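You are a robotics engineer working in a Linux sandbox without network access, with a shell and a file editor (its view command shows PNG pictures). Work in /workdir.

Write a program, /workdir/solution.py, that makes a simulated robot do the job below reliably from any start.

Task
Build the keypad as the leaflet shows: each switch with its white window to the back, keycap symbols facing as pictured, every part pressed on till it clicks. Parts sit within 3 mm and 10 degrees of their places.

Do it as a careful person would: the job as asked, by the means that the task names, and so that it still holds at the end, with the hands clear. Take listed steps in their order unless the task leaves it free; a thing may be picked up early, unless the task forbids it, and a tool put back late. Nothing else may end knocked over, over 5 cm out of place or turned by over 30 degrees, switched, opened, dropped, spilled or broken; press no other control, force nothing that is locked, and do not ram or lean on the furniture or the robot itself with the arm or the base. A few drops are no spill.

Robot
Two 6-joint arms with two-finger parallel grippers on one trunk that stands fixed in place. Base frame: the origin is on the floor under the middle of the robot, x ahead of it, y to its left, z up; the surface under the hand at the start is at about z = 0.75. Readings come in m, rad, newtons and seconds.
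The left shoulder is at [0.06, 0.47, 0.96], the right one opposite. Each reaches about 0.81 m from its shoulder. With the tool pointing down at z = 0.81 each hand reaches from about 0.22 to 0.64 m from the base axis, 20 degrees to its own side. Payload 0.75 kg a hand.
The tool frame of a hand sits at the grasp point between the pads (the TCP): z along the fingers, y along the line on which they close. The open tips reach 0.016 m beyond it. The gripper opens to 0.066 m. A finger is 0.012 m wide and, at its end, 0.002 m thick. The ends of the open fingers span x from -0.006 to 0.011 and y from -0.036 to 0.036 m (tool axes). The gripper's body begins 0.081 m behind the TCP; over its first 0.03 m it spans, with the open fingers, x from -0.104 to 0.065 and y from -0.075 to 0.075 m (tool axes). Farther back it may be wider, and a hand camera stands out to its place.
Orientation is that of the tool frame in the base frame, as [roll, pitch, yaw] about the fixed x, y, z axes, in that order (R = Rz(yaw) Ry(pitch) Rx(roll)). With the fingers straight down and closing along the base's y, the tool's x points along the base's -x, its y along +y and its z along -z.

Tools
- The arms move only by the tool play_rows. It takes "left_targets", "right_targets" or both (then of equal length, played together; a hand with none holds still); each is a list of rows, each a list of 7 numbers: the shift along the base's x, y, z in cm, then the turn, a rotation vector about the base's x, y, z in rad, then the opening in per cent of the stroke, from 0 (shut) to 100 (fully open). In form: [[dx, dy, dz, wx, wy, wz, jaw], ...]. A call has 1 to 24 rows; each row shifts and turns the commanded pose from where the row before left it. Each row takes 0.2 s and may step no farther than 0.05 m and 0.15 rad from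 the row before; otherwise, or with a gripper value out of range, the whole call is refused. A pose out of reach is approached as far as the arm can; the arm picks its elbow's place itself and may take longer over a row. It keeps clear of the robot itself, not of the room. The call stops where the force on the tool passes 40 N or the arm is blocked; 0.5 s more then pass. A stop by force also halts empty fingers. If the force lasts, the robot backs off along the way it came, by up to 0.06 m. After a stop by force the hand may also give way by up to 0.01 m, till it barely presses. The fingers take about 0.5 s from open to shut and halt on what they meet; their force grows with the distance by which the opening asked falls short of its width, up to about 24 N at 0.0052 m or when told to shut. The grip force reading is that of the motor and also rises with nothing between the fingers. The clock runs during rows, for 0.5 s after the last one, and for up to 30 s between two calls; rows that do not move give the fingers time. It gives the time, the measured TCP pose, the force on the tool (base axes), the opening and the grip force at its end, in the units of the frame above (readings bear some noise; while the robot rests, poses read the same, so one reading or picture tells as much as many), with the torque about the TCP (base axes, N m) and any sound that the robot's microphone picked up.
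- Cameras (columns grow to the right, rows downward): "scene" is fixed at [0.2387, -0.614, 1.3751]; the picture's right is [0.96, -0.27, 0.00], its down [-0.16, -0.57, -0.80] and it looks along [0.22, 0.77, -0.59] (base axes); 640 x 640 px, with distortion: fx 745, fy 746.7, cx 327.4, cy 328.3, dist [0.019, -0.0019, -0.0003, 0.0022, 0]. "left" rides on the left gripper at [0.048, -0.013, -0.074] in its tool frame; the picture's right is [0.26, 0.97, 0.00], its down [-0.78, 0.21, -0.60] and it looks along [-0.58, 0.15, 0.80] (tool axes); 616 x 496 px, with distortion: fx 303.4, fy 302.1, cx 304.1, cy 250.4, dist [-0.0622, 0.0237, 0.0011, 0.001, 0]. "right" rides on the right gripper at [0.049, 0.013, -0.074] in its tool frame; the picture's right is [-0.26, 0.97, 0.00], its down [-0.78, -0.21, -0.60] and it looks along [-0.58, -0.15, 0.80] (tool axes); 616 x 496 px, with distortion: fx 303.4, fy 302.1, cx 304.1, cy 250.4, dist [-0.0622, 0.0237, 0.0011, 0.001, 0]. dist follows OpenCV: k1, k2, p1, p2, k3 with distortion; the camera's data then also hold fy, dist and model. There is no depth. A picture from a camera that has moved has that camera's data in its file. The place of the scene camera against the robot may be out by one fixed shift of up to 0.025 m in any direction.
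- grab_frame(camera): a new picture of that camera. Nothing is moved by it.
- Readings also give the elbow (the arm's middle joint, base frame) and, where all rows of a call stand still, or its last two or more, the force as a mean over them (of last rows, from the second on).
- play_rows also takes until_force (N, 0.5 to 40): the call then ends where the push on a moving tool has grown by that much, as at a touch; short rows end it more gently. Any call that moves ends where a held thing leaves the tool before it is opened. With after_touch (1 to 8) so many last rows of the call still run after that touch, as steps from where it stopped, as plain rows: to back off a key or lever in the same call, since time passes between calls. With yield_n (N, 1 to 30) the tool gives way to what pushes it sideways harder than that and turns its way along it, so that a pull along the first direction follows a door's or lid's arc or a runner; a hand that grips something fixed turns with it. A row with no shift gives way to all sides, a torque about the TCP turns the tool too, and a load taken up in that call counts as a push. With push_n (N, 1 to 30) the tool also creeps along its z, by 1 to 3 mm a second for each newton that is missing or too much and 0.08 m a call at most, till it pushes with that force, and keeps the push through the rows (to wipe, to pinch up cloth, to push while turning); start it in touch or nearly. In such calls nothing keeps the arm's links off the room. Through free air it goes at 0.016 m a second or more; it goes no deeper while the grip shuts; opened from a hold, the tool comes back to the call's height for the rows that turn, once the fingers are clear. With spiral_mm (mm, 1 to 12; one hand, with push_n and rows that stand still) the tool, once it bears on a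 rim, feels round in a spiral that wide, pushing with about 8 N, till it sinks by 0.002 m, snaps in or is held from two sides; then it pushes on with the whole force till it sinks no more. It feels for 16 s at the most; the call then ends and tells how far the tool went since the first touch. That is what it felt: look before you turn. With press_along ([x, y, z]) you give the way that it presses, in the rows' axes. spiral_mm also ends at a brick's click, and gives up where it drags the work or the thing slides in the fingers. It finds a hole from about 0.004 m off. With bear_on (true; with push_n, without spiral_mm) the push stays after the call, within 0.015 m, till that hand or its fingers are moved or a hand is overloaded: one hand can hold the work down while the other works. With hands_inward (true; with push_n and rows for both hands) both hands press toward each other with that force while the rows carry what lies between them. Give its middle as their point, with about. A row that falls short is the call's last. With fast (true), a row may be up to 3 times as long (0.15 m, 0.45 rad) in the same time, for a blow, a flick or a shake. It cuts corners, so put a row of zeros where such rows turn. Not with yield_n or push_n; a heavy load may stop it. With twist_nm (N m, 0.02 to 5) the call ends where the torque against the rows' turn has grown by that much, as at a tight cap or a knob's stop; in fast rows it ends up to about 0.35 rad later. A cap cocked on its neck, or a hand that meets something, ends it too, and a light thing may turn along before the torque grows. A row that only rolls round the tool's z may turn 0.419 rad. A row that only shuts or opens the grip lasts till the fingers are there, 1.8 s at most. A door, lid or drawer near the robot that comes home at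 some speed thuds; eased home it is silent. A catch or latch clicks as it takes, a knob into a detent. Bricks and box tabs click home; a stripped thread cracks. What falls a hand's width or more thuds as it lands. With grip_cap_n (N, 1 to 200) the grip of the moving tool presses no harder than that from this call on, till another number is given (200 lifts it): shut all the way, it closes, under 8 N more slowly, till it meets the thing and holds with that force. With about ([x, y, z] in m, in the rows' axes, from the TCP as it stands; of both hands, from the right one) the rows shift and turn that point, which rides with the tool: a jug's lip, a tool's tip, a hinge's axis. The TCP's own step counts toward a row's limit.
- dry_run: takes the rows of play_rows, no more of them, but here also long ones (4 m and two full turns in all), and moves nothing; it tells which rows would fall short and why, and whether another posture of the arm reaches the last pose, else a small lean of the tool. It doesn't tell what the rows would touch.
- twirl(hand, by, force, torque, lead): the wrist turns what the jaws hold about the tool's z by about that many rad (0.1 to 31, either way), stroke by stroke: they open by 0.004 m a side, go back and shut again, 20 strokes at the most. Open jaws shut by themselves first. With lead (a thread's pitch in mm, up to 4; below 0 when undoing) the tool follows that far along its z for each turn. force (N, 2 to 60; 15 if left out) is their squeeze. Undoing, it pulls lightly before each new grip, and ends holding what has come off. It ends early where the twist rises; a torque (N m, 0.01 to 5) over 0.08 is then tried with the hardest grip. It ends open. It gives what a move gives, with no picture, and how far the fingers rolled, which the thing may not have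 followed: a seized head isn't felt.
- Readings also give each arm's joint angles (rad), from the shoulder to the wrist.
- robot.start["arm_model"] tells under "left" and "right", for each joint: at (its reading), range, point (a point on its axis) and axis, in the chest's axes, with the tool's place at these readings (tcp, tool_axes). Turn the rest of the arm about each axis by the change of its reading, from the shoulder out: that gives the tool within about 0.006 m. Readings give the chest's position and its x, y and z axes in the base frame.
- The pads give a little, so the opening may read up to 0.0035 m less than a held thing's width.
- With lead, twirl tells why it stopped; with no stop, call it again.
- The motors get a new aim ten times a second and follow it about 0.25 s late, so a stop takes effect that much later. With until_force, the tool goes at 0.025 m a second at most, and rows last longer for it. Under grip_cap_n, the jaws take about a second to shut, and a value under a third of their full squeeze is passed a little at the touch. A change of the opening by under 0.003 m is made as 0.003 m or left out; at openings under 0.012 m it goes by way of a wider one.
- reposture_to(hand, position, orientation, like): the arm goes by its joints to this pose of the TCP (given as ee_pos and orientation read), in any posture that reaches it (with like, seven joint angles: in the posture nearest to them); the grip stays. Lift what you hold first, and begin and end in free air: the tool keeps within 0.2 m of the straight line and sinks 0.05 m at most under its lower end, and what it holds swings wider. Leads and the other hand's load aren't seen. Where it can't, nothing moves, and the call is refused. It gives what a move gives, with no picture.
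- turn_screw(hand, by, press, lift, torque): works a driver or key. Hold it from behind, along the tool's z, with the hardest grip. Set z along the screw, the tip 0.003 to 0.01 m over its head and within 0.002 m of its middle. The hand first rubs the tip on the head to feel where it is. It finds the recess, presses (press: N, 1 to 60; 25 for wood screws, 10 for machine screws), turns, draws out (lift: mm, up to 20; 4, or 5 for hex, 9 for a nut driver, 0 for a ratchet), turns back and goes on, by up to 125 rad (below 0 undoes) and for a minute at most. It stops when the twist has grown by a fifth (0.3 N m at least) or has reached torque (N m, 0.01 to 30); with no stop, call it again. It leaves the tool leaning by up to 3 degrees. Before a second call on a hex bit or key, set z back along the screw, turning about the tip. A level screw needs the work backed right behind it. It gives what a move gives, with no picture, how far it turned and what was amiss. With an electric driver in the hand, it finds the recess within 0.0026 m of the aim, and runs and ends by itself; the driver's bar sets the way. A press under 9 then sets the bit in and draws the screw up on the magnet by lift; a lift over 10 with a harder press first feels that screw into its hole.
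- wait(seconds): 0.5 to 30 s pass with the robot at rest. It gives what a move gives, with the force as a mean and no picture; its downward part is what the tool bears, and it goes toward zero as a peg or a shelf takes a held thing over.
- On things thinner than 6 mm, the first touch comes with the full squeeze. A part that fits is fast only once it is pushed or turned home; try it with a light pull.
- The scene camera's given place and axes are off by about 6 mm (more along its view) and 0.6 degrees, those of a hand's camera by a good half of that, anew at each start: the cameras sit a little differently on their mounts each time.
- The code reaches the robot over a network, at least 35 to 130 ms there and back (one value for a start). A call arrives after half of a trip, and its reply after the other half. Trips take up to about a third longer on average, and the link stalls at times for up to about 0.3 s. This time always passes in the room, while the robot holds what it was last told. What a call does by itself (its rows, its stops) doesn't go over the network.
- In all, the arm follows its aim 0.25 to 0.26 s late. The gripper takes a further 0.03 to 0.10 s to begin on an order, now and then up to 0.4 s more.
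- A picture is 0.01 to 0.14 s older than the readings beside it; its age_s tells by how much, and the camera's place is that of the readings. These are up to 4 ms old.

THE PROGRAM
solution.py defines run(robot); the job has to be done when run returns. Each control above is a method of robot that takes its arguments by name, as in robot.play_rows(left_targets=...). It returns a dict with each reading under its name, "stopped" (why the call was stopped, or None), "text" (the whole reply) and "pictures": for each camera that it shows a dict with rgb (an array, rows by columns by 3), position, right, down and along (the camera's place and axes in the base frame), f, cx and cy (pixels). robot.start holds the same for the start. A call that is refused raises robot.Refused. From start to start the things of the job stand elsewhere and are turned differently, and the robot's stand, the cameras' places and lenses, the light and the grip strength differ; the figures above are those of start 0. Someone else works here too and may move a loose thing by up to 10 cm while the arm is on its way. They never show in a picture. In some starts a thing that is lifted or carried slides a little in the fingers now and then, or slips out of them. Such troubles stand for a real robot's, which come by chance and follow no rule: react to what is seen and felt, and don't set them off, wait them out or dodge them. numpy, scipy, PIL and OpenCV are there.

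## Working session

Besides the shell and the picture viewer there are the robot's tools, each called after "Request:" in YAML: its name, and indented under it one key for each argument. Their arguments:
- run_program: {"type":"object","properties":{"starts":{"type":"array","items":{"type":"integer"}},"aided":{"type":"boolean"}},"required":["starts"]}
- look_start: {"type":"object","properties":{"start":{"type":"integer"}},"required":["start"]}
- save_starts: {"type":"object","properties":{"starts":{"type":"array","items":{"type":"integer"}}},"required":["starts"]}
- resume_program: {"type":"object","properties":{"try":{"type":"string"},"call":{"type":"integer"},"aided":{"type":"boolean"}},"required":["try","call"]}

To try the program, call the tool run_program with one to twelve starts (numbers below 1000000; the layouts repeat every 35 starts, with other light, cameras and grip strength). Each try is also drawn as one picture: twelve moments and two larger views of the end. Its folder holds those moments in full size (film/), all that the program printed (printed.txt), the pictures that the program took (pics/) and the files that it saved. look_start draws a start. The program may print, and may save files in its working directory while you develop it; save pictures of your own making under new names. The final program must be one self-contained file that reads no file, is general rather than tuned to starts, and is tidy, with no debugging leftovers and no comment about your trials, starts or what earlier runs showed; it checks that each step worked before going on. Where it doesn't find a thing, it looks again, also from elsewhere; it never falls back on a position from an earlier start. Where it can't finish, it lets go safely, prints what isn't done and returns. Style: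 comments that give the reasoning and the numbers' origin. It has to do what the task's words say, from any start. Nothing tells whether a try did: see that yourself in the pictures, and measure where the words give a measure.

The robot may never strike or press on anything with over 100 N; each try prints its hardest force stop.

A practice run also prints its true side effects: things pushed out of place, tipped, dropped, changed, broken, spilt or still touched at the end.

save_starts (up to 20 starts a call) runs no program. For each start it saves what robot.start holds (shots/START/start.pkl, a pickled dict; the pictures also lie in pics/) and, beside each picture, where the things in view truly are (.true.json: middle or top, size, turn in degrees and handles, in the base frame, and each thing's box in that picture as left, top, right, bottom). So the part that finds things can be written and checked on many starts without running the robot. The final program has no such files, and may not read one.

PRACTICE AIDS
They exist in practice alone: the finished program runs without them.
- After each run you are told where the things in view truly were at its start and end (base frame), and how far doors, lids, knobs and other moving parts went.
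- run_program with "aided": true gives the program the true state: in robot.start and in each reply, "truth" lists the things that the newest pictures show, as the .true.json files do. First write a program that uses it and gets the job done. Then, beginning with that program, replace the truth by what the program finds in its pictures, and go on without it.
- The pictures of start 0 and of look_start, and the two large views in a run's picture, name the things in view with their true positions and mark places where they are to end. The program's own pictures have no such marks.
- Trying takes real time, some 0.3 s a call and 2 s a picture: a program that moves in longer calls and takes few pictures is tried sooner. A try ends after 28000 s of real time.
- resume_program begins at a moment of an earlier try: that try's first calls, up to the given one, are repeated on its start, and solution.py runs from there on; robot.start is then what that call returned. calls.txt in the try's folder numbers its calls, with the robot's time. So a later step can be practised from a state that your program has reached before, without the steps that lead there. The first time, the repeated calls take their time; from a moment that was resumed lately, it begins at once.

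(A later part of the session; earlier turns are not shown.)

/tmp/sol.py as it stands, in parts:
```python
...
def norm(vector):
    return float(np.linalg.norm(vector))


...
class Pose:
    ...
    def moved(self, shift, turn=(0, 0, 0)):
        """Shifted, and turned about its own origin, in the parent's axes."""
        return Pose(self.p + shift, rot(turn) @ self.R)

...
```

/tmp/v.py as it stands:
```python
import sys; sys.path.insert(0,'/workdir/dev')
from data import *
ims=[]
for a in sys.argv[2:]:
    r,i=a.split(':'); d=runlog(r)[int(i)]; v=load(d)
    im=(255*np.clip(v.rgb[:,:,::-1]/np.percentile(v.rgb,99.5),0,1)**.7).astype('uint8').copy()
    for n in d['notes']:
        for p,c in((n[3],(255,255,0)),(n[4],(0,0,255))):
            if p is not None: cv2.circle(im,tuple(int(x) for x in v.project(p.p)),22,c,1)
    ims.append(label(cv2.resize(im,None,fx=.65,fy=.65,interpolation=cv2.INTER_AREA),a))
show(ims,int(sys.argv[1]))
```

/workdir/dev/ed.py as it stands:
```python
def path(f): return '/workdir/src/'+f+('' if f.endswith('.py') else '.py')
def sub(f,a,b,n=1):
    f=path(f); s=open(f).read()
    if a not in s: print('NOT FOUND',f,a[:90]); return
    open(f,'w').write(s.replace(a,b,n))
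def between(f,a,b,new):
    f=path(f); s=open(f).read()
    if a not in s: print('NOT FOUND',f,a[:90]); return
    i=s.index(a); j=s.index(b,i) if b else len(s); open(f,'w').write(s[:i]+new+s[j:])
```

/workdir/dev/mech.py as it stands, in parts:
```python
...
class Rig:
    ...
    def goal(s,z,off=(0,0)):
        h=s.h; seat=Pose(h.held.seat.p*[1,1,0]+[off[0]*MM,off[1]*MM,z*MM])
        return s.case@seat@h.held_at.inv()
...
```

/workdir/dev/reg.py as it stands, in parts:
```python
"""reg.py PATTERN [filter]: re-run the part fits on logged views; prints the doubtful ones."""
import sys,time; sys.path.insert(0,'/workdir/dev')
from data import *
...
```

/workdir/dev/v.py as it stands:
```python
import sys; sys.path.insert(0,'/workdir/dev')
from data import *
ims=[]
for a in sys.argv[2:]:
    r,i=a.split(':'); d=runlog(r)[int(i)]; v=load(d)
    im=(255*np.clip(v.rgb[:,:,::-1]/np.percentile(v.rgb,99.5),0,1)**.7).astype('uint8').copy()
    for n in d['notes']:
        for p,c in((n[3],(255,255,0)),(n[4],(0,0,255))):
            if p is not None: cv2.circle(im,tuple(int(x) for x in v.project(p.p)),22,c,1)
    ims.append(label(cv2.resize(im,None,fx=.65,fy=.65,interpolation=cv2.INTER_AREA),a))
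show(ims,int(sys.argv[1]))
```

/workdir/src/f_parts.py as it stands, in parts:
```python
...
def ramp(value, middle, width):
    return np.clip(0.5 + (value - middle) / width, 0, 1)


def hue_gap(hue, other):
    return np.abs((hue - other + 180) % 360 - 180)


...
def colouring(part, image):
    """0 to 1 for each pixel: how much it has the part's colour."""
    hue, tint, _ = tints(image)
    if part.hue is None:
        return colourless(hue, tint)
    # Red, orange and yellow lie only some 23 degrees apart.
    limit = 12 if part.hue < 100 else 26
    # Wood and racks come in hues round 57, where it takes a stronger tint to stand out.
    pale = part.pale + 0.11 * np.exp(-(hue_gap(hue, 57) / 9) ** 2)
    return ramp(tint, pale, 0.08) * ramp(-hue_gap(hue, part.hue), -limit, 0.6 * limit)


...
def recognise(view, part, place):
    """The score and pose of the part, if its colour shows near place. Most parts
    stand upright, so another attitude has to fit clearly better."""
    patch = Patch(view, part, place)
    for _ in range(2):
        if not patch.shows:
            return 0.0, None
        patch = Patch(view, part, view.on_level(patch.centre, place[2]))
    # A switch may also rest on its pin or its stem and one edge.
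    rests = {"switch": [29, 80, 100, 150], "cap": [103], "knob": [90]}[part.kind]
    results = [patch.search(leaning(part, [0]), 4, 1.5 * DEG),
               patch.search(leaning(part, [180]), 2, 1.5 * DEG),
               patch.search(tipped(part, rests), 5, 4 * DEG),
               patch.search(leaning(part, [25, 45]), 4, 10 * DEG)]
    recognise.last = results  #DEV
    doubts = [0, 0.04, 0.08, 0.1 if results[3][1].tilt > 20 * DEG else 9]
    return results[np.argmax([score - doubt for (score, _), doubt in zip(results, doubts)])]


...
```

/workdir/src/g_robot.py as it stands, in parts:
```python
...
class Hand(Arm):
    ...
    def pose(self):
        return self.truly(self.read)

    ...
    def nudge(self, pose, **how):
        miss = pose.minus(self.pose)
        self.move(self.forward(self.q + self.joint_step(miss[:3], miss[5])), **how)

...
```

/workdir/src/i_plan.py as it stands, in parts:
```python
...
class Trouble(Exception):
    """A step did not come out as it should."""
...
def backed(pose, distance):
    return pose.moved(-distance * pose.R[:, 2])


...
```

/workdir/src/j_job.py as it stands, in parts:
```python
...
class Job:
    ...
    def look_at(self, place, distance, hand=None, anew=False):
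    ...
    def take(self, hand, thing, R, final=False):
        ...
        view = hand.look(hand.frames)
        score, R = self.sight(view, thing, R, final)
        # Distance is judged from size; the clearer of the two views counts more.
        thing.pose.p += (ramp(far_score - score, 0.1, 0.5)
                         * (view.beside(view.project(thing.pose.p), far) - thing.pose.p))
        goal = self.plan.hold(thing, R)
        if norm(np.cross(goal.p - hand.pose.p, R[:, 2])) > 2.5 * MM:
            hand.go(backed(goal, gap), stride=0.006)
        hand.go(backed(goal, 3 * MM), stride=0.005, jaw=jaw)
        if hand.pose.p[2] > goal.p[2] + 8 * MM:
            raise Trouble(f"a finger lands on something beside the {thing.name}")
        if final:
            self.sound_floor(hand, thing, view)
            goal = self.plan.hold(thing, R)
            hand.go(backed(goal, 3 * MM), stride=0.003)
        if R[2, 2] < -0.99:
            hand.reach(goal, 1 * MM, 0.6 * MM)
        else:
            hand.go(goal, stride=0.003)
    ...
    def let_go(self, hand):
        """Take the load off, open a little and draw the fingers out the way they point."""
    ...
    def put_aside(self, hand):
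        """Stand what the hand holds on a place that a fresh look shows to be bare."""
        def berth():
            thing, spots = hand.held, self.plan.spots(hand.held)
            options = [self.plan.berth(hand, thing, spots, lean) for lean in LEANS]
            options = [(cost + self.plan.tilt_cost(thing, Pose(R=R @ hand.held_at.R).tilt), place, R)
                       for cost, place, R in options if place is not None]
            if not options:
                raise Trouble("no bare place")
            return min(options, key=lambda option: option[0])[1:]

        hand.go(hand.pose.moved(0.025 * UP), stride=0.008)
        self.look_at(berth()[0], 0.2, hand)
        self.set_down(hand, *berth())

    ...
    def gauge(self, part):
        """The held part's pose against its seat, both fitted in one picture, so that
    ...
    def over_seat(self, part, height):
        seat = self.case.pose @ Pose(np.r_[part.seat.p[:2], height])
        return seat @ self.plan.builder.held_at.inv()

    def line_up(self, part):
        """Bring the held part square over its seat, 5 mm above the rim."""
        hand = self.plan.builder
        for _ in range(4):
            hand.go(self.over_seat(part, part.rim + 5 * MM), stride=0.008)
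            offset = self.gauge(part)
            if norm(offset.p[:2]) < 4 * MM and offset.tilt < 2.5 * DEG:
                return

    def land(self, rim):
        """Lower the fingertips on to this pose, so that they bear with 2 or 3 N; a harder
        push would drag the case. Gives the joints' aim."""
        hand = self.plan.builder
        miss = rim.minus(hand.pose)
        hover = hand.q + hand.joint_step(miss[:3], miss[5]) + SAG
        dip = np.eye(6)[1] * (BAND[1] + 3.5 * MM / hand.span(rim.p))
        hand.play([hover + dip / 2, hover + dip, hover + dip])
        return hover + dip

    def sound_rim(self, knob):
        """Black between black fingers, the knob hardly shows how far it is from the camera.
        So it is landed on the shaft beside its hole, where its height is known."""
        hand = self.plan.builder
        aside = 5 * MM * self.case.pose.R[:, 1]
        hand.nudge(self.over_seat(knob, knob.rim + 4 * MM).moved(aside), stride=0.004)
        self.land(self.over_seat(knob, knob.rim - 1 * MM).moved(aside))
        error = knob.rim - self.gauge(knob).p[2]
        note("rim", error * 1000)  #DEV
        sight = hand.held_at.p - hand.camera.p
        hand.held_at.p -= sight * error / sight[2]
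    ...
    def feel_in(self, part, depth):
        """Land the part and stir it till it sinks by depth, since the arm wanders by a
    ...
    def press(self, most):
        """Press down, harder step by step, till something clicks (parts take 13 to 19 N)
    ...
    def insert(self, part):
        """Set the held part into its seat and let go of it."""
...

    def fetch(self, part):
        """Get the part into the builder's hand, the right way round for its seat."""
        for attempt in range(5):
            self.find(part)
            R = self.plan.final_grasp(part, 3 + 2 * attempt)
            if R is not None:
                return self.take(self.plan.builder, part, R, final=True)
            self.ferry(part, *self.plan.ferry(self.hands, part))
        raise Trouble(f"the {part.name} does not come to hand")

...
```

View /tmp/m.png

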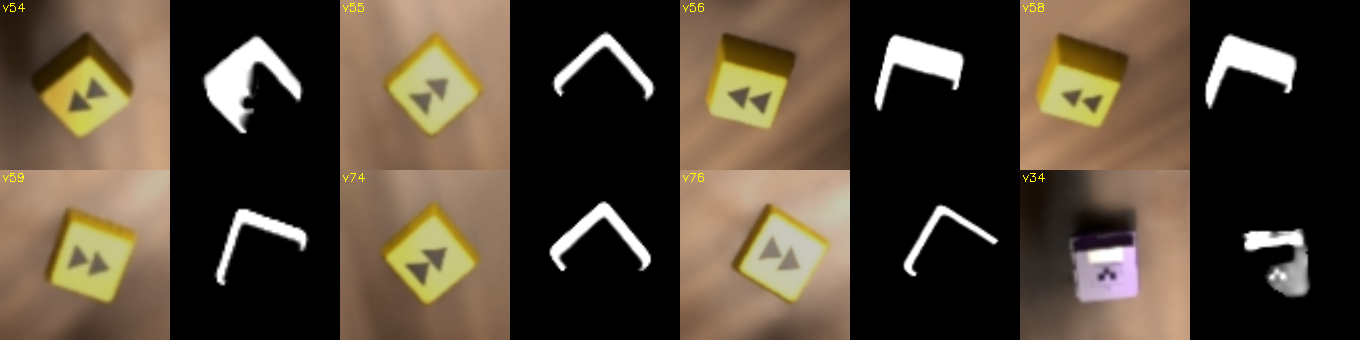

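```bash
cd /workdir && python dev/reg.py '036*,037*' "name=='yellow cap'" | tail -22; cat > /tmp/e.py <<'EOF'
import sys; sys.path.insert(0,'/workdir/dev')
from ed import *
sub('f_parts','''    return ramp(tint, pale, 0.08) * ramp(-hue_gap(hue, part.hue), -limit, 0.6 * limit)
''','''    match = ramp(tint, pale, 0.08) * ramp(-hue_gap(hue, part.hue), -limit, 0.6 * limit)
    if part.name == "yellow cap":
        # Overexposed, its red is cut off first, which leaves a pale and greenish yellow.
        match = np.maximum(match, ramp(tint, 0.06, 0.04) * ramp(-hue_gap(hue, 96), -12, 6))
    return match
''')
sub('j_job','''        hand.go(backed(goal, 3 * MM), stride=0.005, jaw=jaw)
        if hand.pose.p[2] > goal.p[2] + 8 * MM:
            raise''','''        for _ in range(2):
            hand.go(backed(goal, 3 * MM), stride=0.005, jaw=jaw)
            if hand.pose.p[2] < goal.p[2] + 8 * MM:
                break
        else:
            raise''')
EOF
python /tmp/e.py; python dev/reg.py '036*,037*' "name=='yellow cap'" | tail -22
```

```text
036_start105 53 track yellow cap 0 1.56 [-3.9  7.7  2.7  1.   0.2]
036_start105 54 track yellow cap 0 1.59 [-2.9  7.6  3.   0.9  0.3]
036_start105 57 track yellow cap 0 1.62 [-2.6  8.1  3.6  1.6  1.8]
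036_start105 58 track yellow cap 0 1.63 [-2.1  7.9  3.8  1.1  2.1]
036_start90 68 spot yellow cap 0 1.2 [ 2.6  2.5  4.  94.3 48.5]
037_start107 54 track yellow cap 0 1.07 [-0.7 -0.7  1.  -2.6  1. ]
037_start116 54 spot yellow cap 0 1.16 [-0.5  0.2  2.1 -1.1  0.9]
037_start116 55 spot yellow cap 0 -1.01 [ -2.6  -5.3   6.7 -42.2 108.6]
037_start116 56 track yellow cap 0 -0.11 [ -5.    2.    1.  -91.5   0.3]
037_start116 58 spot yellow cap 0 0.73 [-11.1   5.1   7.7 177.1  47.5]
037_start116 59 spot yellow cap 0 -0.31 [  3.9  -5.7   5.4 -52.8 103.1]
037_start116 74 spot yellow cap 0 -0.39 [  -1.5   -4.1    4.6 -115.9  104.8]
037_start116 76 track yellow cap 0 -2.17 [-0.1 -3.6 -7.7 88.   0.3]
037_start118 54 spot yellow cap 0 1.16 [ -1.1  -0.8  -0.2 -93.6   0.6]
14 of 71 mean score 1.360 z sd 2.06 13s
036_start105 53 track yellow cap 0 1.56 [-3.9  7.7  2.7  1.   0.2]
036_start105 54 track yellow cap 0 1.59 [-2.9  7.6  3.   0.9  0.3]
036_start105 57 track yellow cap 0 1.62 [-2.6  8.1  3.6  1.6  1.8]
036_start105 58 track yellow cap 0 1.63 [-2.1  7.9  3.8  1.1  2.1]
036_start90 68 spot yellow cap 0 1.2 [ 2.6  2.5  4.  94.3 48.5]
037_start107 54 track yellow cap 0 1.07 [-0.7 -0.7  1.  -2.6  1. ]
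037_start116 76 track yellow cap 0 0.37 [ -2.1  -2.7   1.8 -92.5   1.5]
037_start118 54 spot yellow cap 0 1.16 [ -1.1  -0.8  -0.2 -93.6   0.6]
8 of 71 mean score 1.536 z sd 1.40 14s
```

```bash
cd /workdir && cat > /tmp/e.py <<'EOF'
import sys; sys.path.insert(0,'/workdir/dev')
from ed import *
between('j_job','''        self.gauge(part)
        for attempt in range(4):''','''    def fetch(''','''        self.gauge(part)
        # Should it leave the fingers from here on, it may well have dropped into its seat.
        part.placed = True
        for attempt in range(4):
            self.line_up(part)
            if part.kind == "knob":
                self.sound_rim(part)
            # The rim's height is known to half a millimetre, so a first sinking may be none.
            felt = self.feel_in(part, part.sink + attempt * 0.6 * MM)
            offset = self.gauge(part)
            seen, start, stands = part.rim - offset.p[2], hand.pose.p[2], False
            if part.kind == "switch":
                # It is pressed home afterwards: the fingertips meet the case 1.5 mm too early.
                stands = seen > 1 * MM or felt > 2.2 * MM
            elif norm(offset.p[:2]) < 1.5 * MM and (part.kind == "cap" or seen > 0.4 * MM):
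                self.press(20)
                # The grip may slide down the knob; once on its shaft, it stands by itself.
                stands = part.kind == "knob" and start - hand.pose.p[2] > 5 * MM
            if stands or hand.clicked:
                return self.let_go(hand)
            hand.nudge(self.over_seat(part, part.rim + 8 * MM), stride=0.004)
        raise Trouble(f"the {part.name} does not go in")

''')
sub('j_job','''        hand.go(hand.pose.moved(0.025 * UP), stride=0.008)
        self.look_at(berth''','''        hand.held.placed = False
        hand.go(hand.pose.moved(0.025 * UP), stride=0.008)
        self.look_at(berth''')
EOF
python /tmp/e.py; python dev/smoke.py 027_start47 2>&1 | tail -1
```

```text
ok 3.1s
```

Request:
run_program:
  starts: [124,127,131,133,134,135,136,137]
  aided: true

```text
start 124: the program ran to its end; ended at 850 s after 546 calls; force stops 0; side effects: none; picture: runs/038_start124/film.png
truly, at the start (base frame, m): keypad case middle [0.433, 0.052, 0.767], turned 14.0 degrees; blue key switch middle [0.33, 0.067, 0.759], turned 49.0 degrees; orange key switch middle [0.527, 0.143, 0.759], turned -29.0 degrees; purple key switch middle [0.382, 0.166, 0.759], turned -29.0 degrees; yellow keycap middle [0.294, 0.024, 0.755], turned -90.0 degrees; green keycap middle [0.296, -0.125, 0.755], turned -11.0 degrees; red keycap middle [0.532, -0.099, 0.755], turned -114.0 degrees; volume knob middle [0.518, -0.043, 0.758], turned 52.0 degrees; fuse middle [0.407, -0.253, 0.77], turned -90.0 degrees; keycap rack middle [0.399, -0.07, 0.755], turned -90.0 degrees; preamp valve middle [0.477, -0.253, 0.789], turned -90.0 degrees; preamp valve middle [0.477, -0.305, 0.789], turned -90.0 degrees;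 switch rack middle [0.399, 0.25, 0.755], turned -90.0 degrees; power valve middle [0.549, -0.253, 0.8], turned -90.0 degrees; pilot lamp lens middle [0.407, -0.357, 0.778], turned -90.0 degrees; valve rack middle [0.477, -0.305, 0.76], turned -90.0 degrees
truly, at the end (base frame, m): keypad case middle [0.29, 0.127, 0.767], turned 60.0 degrees; blue key switch middle [0.271, 0.094, 0.773], turned 61.0 degrees; orange key switch middle [0.28, 0.11, 0.773], turned 60.0 degrees; purple key switch middle [0.29, 0.127, 0.773], turned 60.0 degrees; yellow keycap middle [0.166, -0.023, 0.755], turned -174.0 degrees; green keycap middle [0.296, -0.125, 0.755], turned -11.0 degrees; red keycap middle [0.532, -0.099, 0.755], turned -114.0 degrees; volume knob middle [0.518, -0.043, 0.758], turned 52.0 degrees; red patch lead middle [0.335, 0.547, 0.754]; yellow power lead middle [0.233, 0.547, 0.752]; pilot lamp lens middle [0.407, -0.357, 0.778], turned -90.0 degrees; amplifier chassis middle [0.467, -0.59, 0.815], turned -90.0 degrees; preamp valve middle [0.477, -0.357, 0.789], turned -90.0 degrees; fuse cap middle [0.407, -0.305, 0.78], turned -90.0 degrees; preamp valve middle [0.477, -0.305, 0.789], turned -90.0 degrees; power valve middle [0.549, -0.357, 0.8], turned -90.0 degrees
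Setback: the orange switch is no longer there
Setback: stopped in row 7 (left hand): the held thing left the tool; the commanded pose is now the measured one
Setback: the fingers do not get to the yellow cap
Setback: the fingers do not get to the yellow cap
Setback: the yellow cap lies otherwise than it seemed
Setback: a finger lands on something beside the yellow cap
Setback: the yellow cap lies otherwise than it seemed
Setback: the yellow cap lies otherwise than it seemed
Setback: a finger lands on something beside the yellow cap
Setback: the yellow cap was not gripped
Setback: the yellow cap is no longer there
Setback: a finger lands on something beside the yellow cap
Setback: a finger lands on something beside the yellow cap
Not done: yellow cap, green cap, red cap, knob

start 127: the program ran to its end; ended at 601 s after 394 calls; force stops 0; side effects: none; picture: runs/038_start127/film.png
truly, at the start (base frame, m): keypad case middle [0.402, 0.034, 0.767], turned 120.0 degrees; blue key switch middle [0.299, -0.04, 0.759], turned 148.0 degrees; orange key switch middle [0.435, 0.309, 0.759], turned 83.0 degrees; purple key switch middle [0.497, 0.03, 0.759], turned -77.0 degrees; yellow keycap middle [0.376, -0.162, 0.761], turned -145.0 degrees; green keycap middle [0.562, 0.081, 0.755], turned 66.0 degrees; red keycap middle [0.559, -0.142, 0.755], turned 8.0 degrees; volume knob middle [0.466, 0.193, 0.767], turned -146.0 degrees; switch rack middle [0.436, 0.179, 0.755], turned -94.0 degrees; keycap rack middle [0.45, -0.126, 0.755], turned -91.0 degrees; red patch lead middle [0.385, 0.497, 0.754]; yellow power lead middle [0.283, 0.497, 0.752]; preamp valve middle [0.527, -0.303, 0.789], turned -90.0 degrees; leaflet middle [0.695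, 0.022, 0.883], turned -89.0 degrees; preamp valve middle [0.527, -0.355, 0.789], turned -90.0 degrees
truly, at the end (base frame, m): keypad case middle [0.277, 0.113, 0.767], turned -151.0 degrees; yellow keycap middle [0.31, 0.131, 0.784], turned -151.0 degrees; green keycap middle [0.294, 0.122, 0.784], turned -152.0 degrees; red keycap middle [0.277, 0.113, 0.784], turned -151.0 degrees; volume knob middle [0.245, 0.096, 0.782], turned 93.0 degrees; yellow power lead middle [0.283, 0.497, 0.752]; pilot lamp lens middle [0.457, -0.407, 0.778], turned -90.0 degrees; fuse cap middle [0.457, -0.355, 0.78], turned -90.0 degrees; preamp valve middle [0.527, -0.407, 0.789], turned -90.0 degrees; amplifier chassis middle [0.517, -0.64, 0.815], turned -90.0 degrees; preamp valve middle [0.527, -0.355, 0.789], turned -90.0 degrees; fuse middle [0.457, -0.303, 0.77], turned -90.0 degrees; valve rack middle [0.527, -0.355, 0.76], turned -90.0 degrees; preamp valve middle [0.527, -0.303, 0.789], turned -90.0 degrees; power valve middle [0.599, -0.407, 0.8], turned -90.0 degrees; rectifier valve middle [0.599, -0.355, 0.804], turned -90.0 degrees
The keypad is built.

start 131: the program ran to its end; ended at 516 s after 355 calls; force stops 0; side effects: none; picture: runs/038_start131/film.png
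truly, at the start (base frame, m): keypad case middle [0.468, 0.079, 0.767], turned 28.0 degrees; blue key switch middle [0.327, 0.179, 0.759], turned -160.0 degrees; orange key switch middle [0.569, 0.34, 0.759], turned -103.0 degrees; purple key switch middle [0.364, 0.138, 0.759], turned 142.0 degrees; yellow keycap middle [0.59, 0.1, 0.755], turned -98.0 degrees; green keycap middle [0.598, -0.086, 0.755], turned 72.0 degrees; red keycap middle [0.288, -0.013, 0.755], turned 96.0 degrees; volume knob middle [0.35, -0.001, 0.758], turned 95.0 degrees; keycap rack middle [0.499, -0.07, 0.755], turned -90.0 degrees; switch rack middle [0.499, 0.25, 0.755], turned -90.0 degrees; preamp valve middle [0.577, -0.253, 0.789], turned -90.0 degrees; red patch lead middle [0.435, 0.547, 0.754]; yellow power lead middle [0.333, 0.547, 0.752]; preamp valve middle [0.577, -0.305, 0.789], turned -90.0 degrees; power valve middle [0.649, -0.253, 0.8], turned -90.0 degrees; pilot lamp lens middle [0.507, -0.357, 0.778], turned -90.0 degrees
truly, at the end (base frame, m): keypad case middle [0.461, 0.381, 0.767], turned 19.0 degrees; yellow keycap middle [0.425, 0.369, 0.784], turned 20.0 degrees; green keycap middle [0.443, 0.375, 0.784], turned 21.0 degrees; red keycap middle [0.461, 0.381, 0.784], turned 20.0 degrees; volume knob middle [0.495, 0.393, 0.782], turned 166.0 degrees; yellow power lead middle [0.333, 0.547, 0.752]; red patch lead middle [0.435, 0.547, 0.754]; jack plug middle [0.465, 0.639, 0.757], turned 0.0 degrees; pilot lamp lens middle [0.507, -0.357, 0.778], turned -90.0 degrees; amplifier chassis middle [0.567, -0.59, 0.815], turned -90.0 degrees; fuse cap middle [0.507, -0.305, 0.78], turned -90.0 degrees; preamp valve middle [0.577, -0.357, 0.789], turned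 -90.0 degrees; pedalboard middle [0.57, 0.72, 0.797], turned -90.0 degrees; switch rack middle [0.499, 0.25, 0.755], turned -90.0 degrees; fuse middle [0.507, -0.253, 0.77], turned -90.0 degrees; preamp valve middle [0.577, -0.305, 0.789], turned -90.0 degrees
Setback: the yellow cap does not get down to the table
The keypad is built.

start 133: the program ran to its end; ended at 791 s after 529 calls; force stops 0; side effects: none; picture: runs/038_start133/film.png
truly, at the start (base frame, m): keypad case middle [0.35, -0.052, 0.767], turned 144.0 degrees; blue key switch middle [0.363, -0.152, 0.759], turned 153.0 degrees; orange key switch middle [0.312, 0.09, 0.759], turned -21.0 degrees; purple key switch middle [0.543, -0.055, 0.759], turned 59.0 degrees; yellow keycap middle [0.447, -0.106, 0.755], turned -47.0 degrees; green keycap middle [0.606, -0.274, 0.755], turned -20.0 degrees; red keycap middle [0.547, -0.157, 0.755], turned -57.0 degrees; volume knob middle [0.33, -0.209, 0.758], turned -100.0 degrees; keycap rack middle [0.449, -0.22, 0.755], turned -90.0 degrees; fuse middle [0.457, -0.403, 0.77], turned -90.0 degrees; preamp valve middle [0.527, -0.403, 0.789], turned -90.0 degrees; switch rack middle [0.449, 0.1, 0.755], turned -90.0 degrees; fuse cap middle [0.457, -0.455, 0.78], turned -90.0 degrees; power valve middle [0.599, -0.403, 0.8], turned -90.0 degrees; pilot lamp lens middle [0.457, -0.507, 0.778], turned -90.0 degrees; valve rack middle [0.527, -0.455, 0.76], turned -90.0 degrees
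truly, at the end (base frame, m): keypad case middle [0.349, -0.061, 0.767], turned 143.0 degrees; blue key switch middle [0.38, -0.083, 0.773], turned 143.0 degrees; orange key switch middle [0.364, -0.072, 0.773], turned 143.0 degrees; purple key switch middle [0.349, -0.061, 0.773], turned 143.0 degrees; yellow keycap middle [0.38, -0.083, 0.784], turned 143.0 degrees; green keycap middle [0.364, -0.072, 0.784], turned 143.0 degrees; red keycap middle [0.349, -0.061, 0.784], turned 143.0 degrees; volume knob middle [0.32, -0.039, 0.782], turned -10.0 degrees; jack plug middle [0.355, 0.489, 0.757], turned 0.0 degrees; yellow power lead middle [0.283, 0.397, 0.752]; jack plug middle [0.415, 0.489, 0.757], turned 0.0 degrees; fuse cap middle [0.457, -0.455, 0.78], turned -90.0 degrees; pilot lamp lens middle [0.457, -0.507, 0.778], turned -90.0 degrees; red patch lead middle [0.385, 0.397, 0.754]; fuse middle [0.457, -0.403, 0.77], turned -90.0 degrees; pedalboard middle [0.52, 0.57, 0.797], turned -90.0 degrees
Setback: the blue switch has slid up between the fingers
Setback: the green cap has turned in the fingers
The keypad is built.

start 134: the program ran to its end; ended at 753 s after 546 calls; force stops 0; side effects: none; picture: runs/038_start134/film.png
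truly, at the start (base frame, m): keypad case middle [0.419, 0.061, 0.767], turned 76.0 degrees; blue key switch middle [0.313, 0.044, 0.759], turned 99.0 degrees; orange key switch middle [0.324, 0.133, 0.759], turned -20.0 degrees; purple key switch middle [0.272, 0.019, 0.759], turned 144.0 degrees; yellow keycap middle [0.502, 0.121, 0.755], turned 115.0 degrees; green keycap middle [0.417, 0.241, 0.764], turned 69.0 degrees; red keycap middle [0.361, 0.173, 0.755], turned -45.0 degrees; volume knob middle [0.266, -0.068, 0.758], turned -122.0 degrees; keycap rack middle [0.399, -0.07, 0.755], turned -90.0 degrees; fuse middle [0.407, -0.253, 0.77], turned -90.0 degrees; switch rack middle [0.395, 0.267, 0.755], turned -83.0 degrees; fuse cap middle [0.407, -0.305, 0.78], turned -90.0 degrees; power valve middle [0.549, -0.253, 0.8], turned -90.0 degrees; preamp valve middle [0.477, -0.305, 0.789], turned -90.0 degrees; valve rack middle [0.477, -0.305, 0.76], turned -90.0 degrees; leaflet middle [0.671, 0.11, 0.883], turned -103.0 degrees
truly, at the end (base frame, m): keypad case middle [0.295, 0.084, 0.767], turned 168.0 degrees; purple key switch middle [0.295, 0.084, 0.773], turned 168.0 degrees; yellow keycap middle [0.332, 0.077, 0.784], turned 168.0 degrees; green keycap middle [0.314, 0.081, 0.784], turned 169.0 degrees; red keycap middle [0.295, 0.084, 0.784], turned 168.0 degrees; volume knob middle [0.26, 0.091, 0.782], turned -33.0 degrees; red patch lead middle [0.335, 0.547, 0.754]; yellow power lead middle [0.233, 0.547, 0.752]; amplifier chassis middle [0.467, -0.59, 0.815], turned -90.0 degrees; pilot lamp lens middle [0.407, -0.357, 0.778], turned -90.0 degrees; fuse cap middle [0.407, -0.305, 0.78], turned -90.0 degrees; preamp valve middle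 [0.477, -0.305, 0.789], turned -90.0 degrees; pedalboard middle [0.47, 0.72, 0.797], turned -90.0 degrees; power valve middle [0.549, -0.357, 0.8], turned -90.0 degrees; switch rack middle [0.395, 0.267, 0.755], turned -83.0 degrees; fuse middle [0.407, -0.253, 0.77], turned -90.0 degrees
Setback: the purple switch has turned in the fingers
Setback: the purple switch has turned in the fingers
Setback: the green cap has turned in the fingers
Setback: the green cap has turned in the fingers
Setback: the knob is no longer there
The keypad is built.

start 135: the program ran to its end; ended at 552 s after 383 calls; force stops 0; side effects: none; picture: runs/038_start135/film.png
truly, at the start (base frame, m): keypad case middle [0.477, 0.079, 0.767], turned 5.0 degrees; blue key switch middle [0.276, 0.097, 0.759], turned -140.0 degrees; orange key switch middle [0.358, 0.009, 0.759], turned -108.0 degrees; purple key switch middle [0.404, -0.05, 0.759], turned -101.0 degrees; yellow keycap middle [0.456, -0.023, 0.755], turned 5.0 degrees; green keycap middle [0.371, 0.088, 0.755], turned 129.0 degrees; red keycap middle [0.318, 0.21, 0.755], turned 133.0 degrees; volume knob middle [0.402, -0.137, 0.767], turned 145.0 degrees; switch rack middle [0.449, 0.2, 0.755], turned -90.0 degrees; keycap rack middle [0.425, -0.149, 0.755], turned -95.0 degrees; leaflet middle [0.655, 0.153, 0.883], turned -91.0 degrees; preamp valve middle [0.527, -0.303, 0.789], turned -90.0 degrees; red patch lead middle [0.385, 0.497, 0.754]; power valve middle [0.599, -0.303, 0.8], turned -90.0 degrees; yellow power lead middle [0.283, 0.497, 0.752]; valve rack middle [0.527, -0.355, 0.76], turned -90.0 degrees
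truly, at the end (base frame, m): keypad case middle [0.306, -0.04, 0.767], turned 153.0 degrees; blue key switch middle [0.34, -0.057, 0.773], turned 153.0 degrees; yellow keycap middle [0.34, -0.057, 0.784], turned 153.0 degrees; green keycap middle [0.323, -0.048, 0.784], turned 153.0 degrees; red keycap middle [0.306, -0.04, 0.784], turned 153.0 degrees; volume knob middle [0.274, -0.023, 0.782], turned 86.0 degrees; yellow power lead middle [0.283, 0.497, 0.752]; red patch lead middle [0.385, 0.497, 0.754]; jack plug middle [0.355, 0.589, 0.757], turned 0.0 degrees; power plug middle [0.313, 0.612, 0.755], turned 0.0 degrees; power plug middle [0.253, 0.612, 0.755], turned 0.0 degrees; pilot lamp lens middle [0.457, -0.407, 0.778], turned -90.0 degrees; jack plug middle [0.415, 0.589, 0.757], turned 0.0 degrees; fuse cap middle [0.457, -0.355, 0.78], turned -90.0 degrees; preamp valve middle [0.527, -0.407, 0.789], turned -90.0 degrees; amplifier chassis middle [0.517, -0.64, 0.815], turned -90.0 degrees
The keypad is built.

start 136: the program ran to its end; ended at 731 s after 485 calls; force stops 0; side effects: none; picture: runs/038_start136/film.png
truly, at the start (base frame, m): keypad case middle [0.426, -0.015, 0.767], turned 176.0 degrees; blue key switch middle [0.333, 0.271, 0.759], turned -162.0 degrees; orange key switch middle [0.302, 0.196, 0.759], turned 103.0 degrees; purple key switch middle [0.522, -0.034, 0.759], turned -44.0 degrees; yellow keycap middle [0.518, 0.04, 0.755], turned 110.0 degrees; green keycap middle [0.537, -0.106, 0.755], turned 106.0 degrees; red keycap middle [0.411, -0.159, 0.764], turned -30.0 degrees; volume knob middle [0.436, 0.074, 0.758], turned 51.0 degrees; switch rack middle [0.449, 0.2, 0.755], turned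 -90.0 degrees; keycap rack middle [0.386, -0.134, 0.755], turned -97.0 degrees; fuse middle [0.457, -0.303, 0.77], turned -90.0 degrees; preamp valve middle [0.527, -0.303, 0.789], turned -90.0 degrees; red patch lead middle [0.385, 0.497, 0.754]; yellow power lead middle [0.283, 0.497, 0.752]; preamp valve middle [0.527, -0.355, 0.789], turned -90.0 degrees; leaflet middle [0.692, 0.018, 0.883], turned -99.0 degrees
truly, at the end (base frame, m): keypad case middle [0.318, 0.11, 0.767], turned -76.0 degrees; yellow keycap middle [0.309, 0.147, 0.784], turned -76.0 degrees; green keycap middle [0.314, 0.128, 0.784], turned -76.0 degrees; red keycap middle [0.318, 0.11, 0.784], turned -76.0 degrees; volume knob middle [0.327, 0.075, 0.782], turned 14.0 degrees; yellow power lead middle [0.283, 0.497, 0.752]; red patch lead middle [0.385, 0.497, 0.754]; jack plug middle [0.355, 0.589, 0.757], turned 0.0 degrees; jack plug middle [0.415, 0.589, 0.757], turned 0.0 degrees; pilot lamp lens middle [0.457, -0.407, 0.778], turned -90.0 degrees; fuse cap middle [0.457, -0.355, 0.78], turned -90.0 degrees; preamp valve middle [0.527, -0.407, 0.789], turned -90.0 degrees; pedalboard middle [0.52, 0.67, 0.797], turned -90.0 degrees; amplifier chassis middle [0.517, -0.64, 0.815], turned -90.0 degrees; preamp valve middle [0.527, -0.355, 0.789], turned -90.0 degrees; fuse middle [0.457, -0.303, 0.77], turned -90.0 degrees
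Setback: the orange switch does not go in
The keypad is built.

start 137: the program ran to its end; ended at 592 s after 484 calls; force stops 0; side effects: none; picture: runs/038_start137/film.png
truly, at the start (base frame, m): keypad case middle [0.468, 0.122, 0.767], turned -13.0 degrees; blue key switch middle [0.316, 0.218, 0.759], turned 146.0 degrees; orange key switch middle [0.6, 0.282, 0.759], turned 163.0 degrees; purple key switch middle [0.364, 0.059, 0.759], turned 178.0 degrees; yellow keycap middle [0.495, -0.023, 0.755], turned 136.0 degrees; green keycap middle [0.616, 0.165, 0.755], turned 114.0 degrees; red keycap middle [0.313, -0.079, 0.764], turned -157.0 degrees; volume knob middle [0.435, 0.211, 0.767], turned -60.0 degrees; keycap rack middle [0.376, -0.063, 0.755], turned -72.0 degrees; preamp valve middle [0.577, -0.253, 0.789], turned -90.0 degrees; switch rack middle [0.499, 0.25, 0.755], turned -90.0 degrees; power valve middle [0.649, -0.253, 0.8], turned -90.0 degrees; valve rack middle [0.577, -0.305, 0.76], turned -90.0 degrees; preamp valve middle [0.577, -0.357, 0.789], turned -90.0 degrees; rectifier valve middle [0.649, -0.305, 0.804], turned -90.0 degrees
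truly, at the end (base frame, m): keypad case middle [0.466, 0.37, 0.767], turned 20.0 degrees; blue key switch middle [0.43, 0.357, 0.773], turned 20.0 degrees; orange key switch middle [0.448, 0.364, 0.773], turned 20.0 degrees; purple key switch middle [0.466, 0.37, 0.773], turned 20.0 degrees; yellow keycap middle [0.43, 0.357, 0.784], turned 20.0 degrees; green keycap middle [0.448, 0.364, 0.784], turned 21.0 degrees; red keycap middle [0.466, 0.37, 0.784], turned 20.0 degrees; volume knob middle [0.5, 0.382, 0.782], turned -9.0 degrees; yellow power lead middle [0.333, 0.547, 0.752]; red patch lead middle [0.435, 0.547, 0.754]; jack plug middle [0.405, 0.639, 0.757], turned 0.0 degrees; jack plug middle [0.465, 0.639, 0.757], turned 0.0 degrees; amplifier chassis middle [0.567, -0.59, 0.815], turned -90.0 degrees; preamp valve middle [0.577, -0.357, 0.789], turned -90.0 degrees; pedalboard middle [0.57, 0.72, 0.797], turned -90.0 degrees; switch rack middle [0.499, 0.25, 0.755], turned -90.0 degrees
The keypad is built.
```

```bash
cd /workdir && grep -n "held thing left" runs/038_start124/trace.txt | head -2 | cut -c1-60; n=$(grep -n "held thing left" runs/038_start124/trace.txt | head -1 | cut -d: -f1); sed -n "$((n-14)),$((n+2))p" runs/038_start124/trace.txt | sed -E 's/ +/ /g; s/\[ /[/g; s/ aim-q \[[^]]*\]//' | cut -c1-130; awk '/held thing left/{f=1} f' runs/038_start124/out.txt | grep -v "case" | sed -E 's/ +/ /g; s/\[ /[/g; s/^[0-9]+s //; s/ yellow cap//' | cut -c1-100 | head -64
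```

```text
276:   # l 24 [-22.5  80.   34.6] -> [294.2  41.6 818.2] F [
277:340s v57 SETBACK stopped in row 7 (left hand): the held 
323s v55 spot yellow cap 1.45 [298.9 29.7 759.1] y-90 T1 ERR [4.9 5.7 4.1] y0 T0
 # l 23 [4.9 16.3 -30.7] -> [297.5 30.4 797.8] F [0.1 -1.2 1.9] w 44.8 
329s v56 track yellow cap 1.58 [298.4 27.2 758.1] y-90 T1 ERR [4.4 3.2 3.1] y-0 T0
 # l 3 [0.5 -6.3 -26.8] -> [296.8 28.1 767.2] F [-6.3 11.2 2.8] w 44.8 
330s v57 track yellow cap 1.56 [297.7 26.7 758.3] y-91 T1 ERR [3.7 2.7 3.3] y-1 T0
 # l 2 [0.7 2.2 -10.1] -> [298. 25.9 759.7] F [-1.4 2.6 3.1] w 32.8 
 # l 3 [0. -1.7 -5.6] -> [297.7 26.7 753.3] F [-3.6 6.7 4.9] w 32.8 
 # l 2 [-0.4 0.9 -4.7] -> [298. 26.5 753.3] F [-0.2 1.2 12.3] w 32.3 
334s v57 floor -0.7 [-0.2 1.2 12.3]
 # l 2 [0.7 -1.8 18.9] -> [296.8 27.7 755. ] F [6.1 -10.6 -4.5] w 32.8 
 # l 1 [2. -2.7 1.5] -> [297.2 26.4 755.7] F [1.8 -3.8 -5.8] w 32.8 
 # l 2 [0. 0. 0.] -> [297.3 26.2 756. ] F [1.1 -1.5 -0.3] w 16.8 
336s v57 gripped yellow cap 16.8 [-0.6 0. -0.4]
 # l 2 [-0.3 -0.1 31.2] -> [296.6 27.3 784.6] F [0.4 0.7 -5. ] w 16.8 
 # l 24 [-22.5 80. 34.6] -> [294.2 41.6 818.2] F [-1. 1.4 1. ] w 0.0 stopped in row 7 (left hand): the held thing left the tool; t
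340s v57 SETBACK stopped in row 7 (left hand): the held thing left the tool; the commanded pose is now the measured one
 # l 1 [0. 0. 0.] -> [294.2 41.7 818.2] F [-1.1 2. -0.6] w 0.0 
v57 SETBACK stopped in row 7 (left hand): the held thing left the tool; the commanded pose is now th
v59 spot 0.0 none
v60 spot 0.0 none
v71 spot 1.31 [171.3 -26.8 762. ] y176 T47 ERR [5.3 -3.8 7. ] y-10 T0
v72 spot 0.83 [180.7 -16.6 761.1] y-174 T102 ERR [14.7 6.4 6.1] y-0 T0
v72 ferry 14.8 left y180/l42 -> [420. 160. 750.] y60/l50
v73 track 1.18 [174.5 -18.8 757.7] y-87 T41 ERR [8.5 4.2 2.7] y87 T0
v74 track 0.99 [179.9 -18.6 757.9] y-82 T35 ERR [13.9 4.4 2.9] y92 T0
v74 SETBACK the fingers do not get to the
v76 spot 1.35 [178. -17.5 763.4] y-173 T45 ERR [12. 5.5 8.4] y1 T0
v77 spot 0.91 [174.7 -20.2 759.4] y-170 T102 ERR [8.7 2.8 4.4] y4 T0
v77 ferry 13.2 left y-173/l50 -> [440. 150. 750.] y60/l50
v78 track 0.91 [178.6 -16.6 759.1] y-167 T47 ERR [12.6 6.4 4.1] y7 T0
v79 track 0.94 [175.2 -18.1 758.4] y-163 T41 ERR [9.2 4.9 3.4] y11 T0
v79 SETBACK the fingers do not get to the
v81 spot 1.33 [178.1 -17. 763.2] y8 T45 ERR [12.1 6. 8.2] y-178 T0
v82 spot 0.84 [176.8 -20.6 759.1] y0 T104 ERR [10.8 2.4 4.1] y174 T0
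v82 ferry 15.7 left y-173/l50 -> [440. 150. 750.] y60/l50
v83 lost 0.8
v83 track 0.99 [183.8 -15.3 764.4] y-77 T1 ERR [17.8 7.7 9.4] y97 T0
v83 SETBACK the lies otherwise than it seemed
v85 spot 1.33 [175.8 -17.8 759.8] y-172 T42 ERR [9.8 5.2 4.8] y2 T0
v86 spot 0.96 [175.6 -20.2 759.7] y-170 T101 ERR [9.6 2.8 4.7] y4 T0
v86 ferry 18.0 right y157/l50 -> [440. 150. 750.] y60/l42
v87 lost 0.78
v87 track 1.3 [158.7 -31.7 758.8] y79 T24 ERR [-7.3 -8.7 3.8] y-107 T0
v88 track 1.28 [159. -31. 758.8] y-15 T23 ERR [-7. -8. 3.8] y159 T0
v88 SETBACK a finger lands on something beside the
v90 spot 0.98 [178.5 -18.9 757.2] y10 T52 ERR [12.5 4.1 2.2] y-176 T0
v91 spot 1.34 [169.3 -25.2 756.8] y-90 T50 ERR [3.3 -2.2 1.8] y84 T0
v91 ferry 23.7 left y-162/l50 -> [440. 150. 750.] y60/l50
v92 lost 0.58
v92 track 1.11 [166.3 -20.6 757.6] y3 T0 ERR [0.3 2.4 2.6] y177 T0
v92 SETBACK the lies otherwise than it seemed
v94 spot 1.03 [169.2 -20.1 756.5] y-163 T22 ERR [3.2 2.9 1.5] y11 T0
v95 spot 1.26 [173. -26.5 762.2] y83 T45 ERR [7. -3.5 7.2] y-103 T0
v95 ferry 21.9 right y148/l50 -> [410. 140. 750.] y90/l50
v96 lost 0.68
v96 track 1.12 [151.4 -32. 760.5] y5 T0 ERR [-14.6 -9. 5.5] y179 T0
v96 SETBACK the lies otherwise than it seemed
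v98 spot 0.0 none
v99 spot 1.35 [172. -25.9 760.4] y-95 T53 ERR [6. -2.9 5.4] y79 T0
v99 ferry 25.1 right y162/l50 -> [410. 130. 750.] y90/l50
v100 lost 0.75
v100 track 1.2 [164.4 -33.1 759.7] y-104 T29 ERR [-1.6 -10.1 4.7] y70 T0
v101 track 1.19 [163.1 -32.1 758.8] y165 T27 ERR [-2.9 -9.1 3.8] y-21 T0
v101 SETBACK a finger lands on something beside the
v103 spot 1.38 [173.4 -18.5 756.8] y-173 T30 ERR [7.4 4.5 1.8] y1 T0
v103 ferry 24.0 left y-174/l50 -> [440. 150. 750.] y60/l50
v104 track 1.39 [183. -16.7 760.9] y-170 T25 ERR [17. 6.3 5.9] y4 T0
v105 track 1.12 [184.3 -16.1 759.8] y-162 T21 ERR [18.3 6.9 4.8] y12 T0
v105 gripped 0.0 [1.7 1.3 -1.1]
v105 SETBACK the was not gripped
v107 spot 1.34 [177. -17.7 762. ] y-169 T41 ERR [11. 5.3 7. ] y5 T0
v108 spot 1.06 [175.4 -20.2 759.5] y98 T102 ERR [9.4 2.8 4.5] y-88 T0
v108 ferry 23.6 left y-140/l50 -> [430. 150. 750.] y60/l50
v109 lost 0.5
v109 track 0.9 [173.9 -15.1 761.1] y127 T26 ERR [7.9 7.9 6.1] y-59 T0
v109 SETBACK the is no longer there
v111 spot 1.31 [177.3 -18. 762.1] y-173 T46 ERR [11.3 5. 7.1] y1 T0
v112 spot 0.93 [177.4 -20.8 759.4] y-180 T105 ERR [11.4 2.2 4.4] y-6 T0
v112 ferry 25.3 left y-158/l50 -> [410. 140. 750.] y60/l50
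v113 lost 0.66
v113 track 1.01 [180.1 -12.6 761.4] y96 T26 ERR [14.1 10.4 6.4] y-90 T0
```

```bash
cd /workdir && grep -h -B1 "has turned\|slid up" runs/038_start13[34]/out.txt | grep "in hand" | cut -c1-100; grep -B8 "not get down" runs/038_start131/trace.txt | sed -E 's/ +/ /g; s/\[ /[/g; s/ aim-q \[[^]]*\]//' | cut -c1-130; grep "ferry yellow" runs/038_start131/out.txt
```

```text
150s v24 in hand blue switch 1.45 [ 1.1  0.4 -4.9] [ 0.5 -2. ]
574s v89 in hand green cap 0.41 [-0.9 -0.2 -0.3] [-0.2  2.1]
302s v52 in hand purple switch 0.38 [ 0.4 -0.3 -1.7] [-2.   0.4]
345s v60 in hand purple switch 0.41 [ 0.1 -0.1 -1.5] [-2.2 -0.8]
483s v86 in hand green cap -1.35 [-0.7  0.1 -2.8] [-0.1  2.6]
519s v93 in hand green cap 0.1 [-0.6  0.3 -2.4] [0.4 2.4]
 # l 2 [0. 0. 0.] -> [591. 99.3 752.9] F [-9.8 7.3 2.8] w 16.9 
264s v47 gripped yellow cap 16.9 [-0.5 -1.1 -0.3]
 # l 2 [-0.9 -2.3 39. ] -> [589. 102. 773.5] F [4.5 -4.8 -5.7] w 16.9 
 # l 30 [-214.1 -20.9 -1. ] -> [398.3 76.9 827.4] F [3.6 -3.6 -0.2] w 16.9 
 # l 30 [-214.1 -20.9 -1. ] -> [365.4 79.1 798.9] F [2.9 -1.3 2.5] w 16.9 
 # l 4 [-2.2 -3.7 -21.3] -> [363.7 76. 777.4] F [3.3 -2.4 3.1] w 16.9 
 # l 8 [0.3 1.4 -10.6] -> [362.6 76.7 767.1] F [2.5 -2. 3.3] w 16.9 
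276s v47 set down yellow cap [3.4 -3.3 13.6] [2.5 -2. 3.3] 1.18
276s v47 SETBACK the yellow cap does not get down to the table
253s v45 ferry yellow cap 0.6 left y169/l-27 -> [360.  80. 750.] y-0/l-27
```

```bash
cd /workdir && python dev/v.py 4 038_start124:71 038_start124:72 038_start124:73 038_start124:74 038_start124:87 038_start124:88 038_start124:91 038_start124:105 && cp /tmp/m.png /tmp/a.png && python dev/ov.py 038_start124 6 40 71 72 73 74 87 88 91 92 103 104 105 107 && python -c "
import cv2,numpy as np
a=[cv2.imread(f'/tmp/{x}.png') for x in 'am']; a=[cv2.resize(i,None,fx=1300/i.shape[1],fy=1300/i.shape[1],interpolation=cv2.INTER_AREA) for i in a]
cv2.imwrite('/tmp/m.png',np.vstack(a))"; grep -i "thud\|heard" runs/038_start124/trace.txt | grep -v snap | cut -c1-30,140-300 | head
```

```text
(no output)
```

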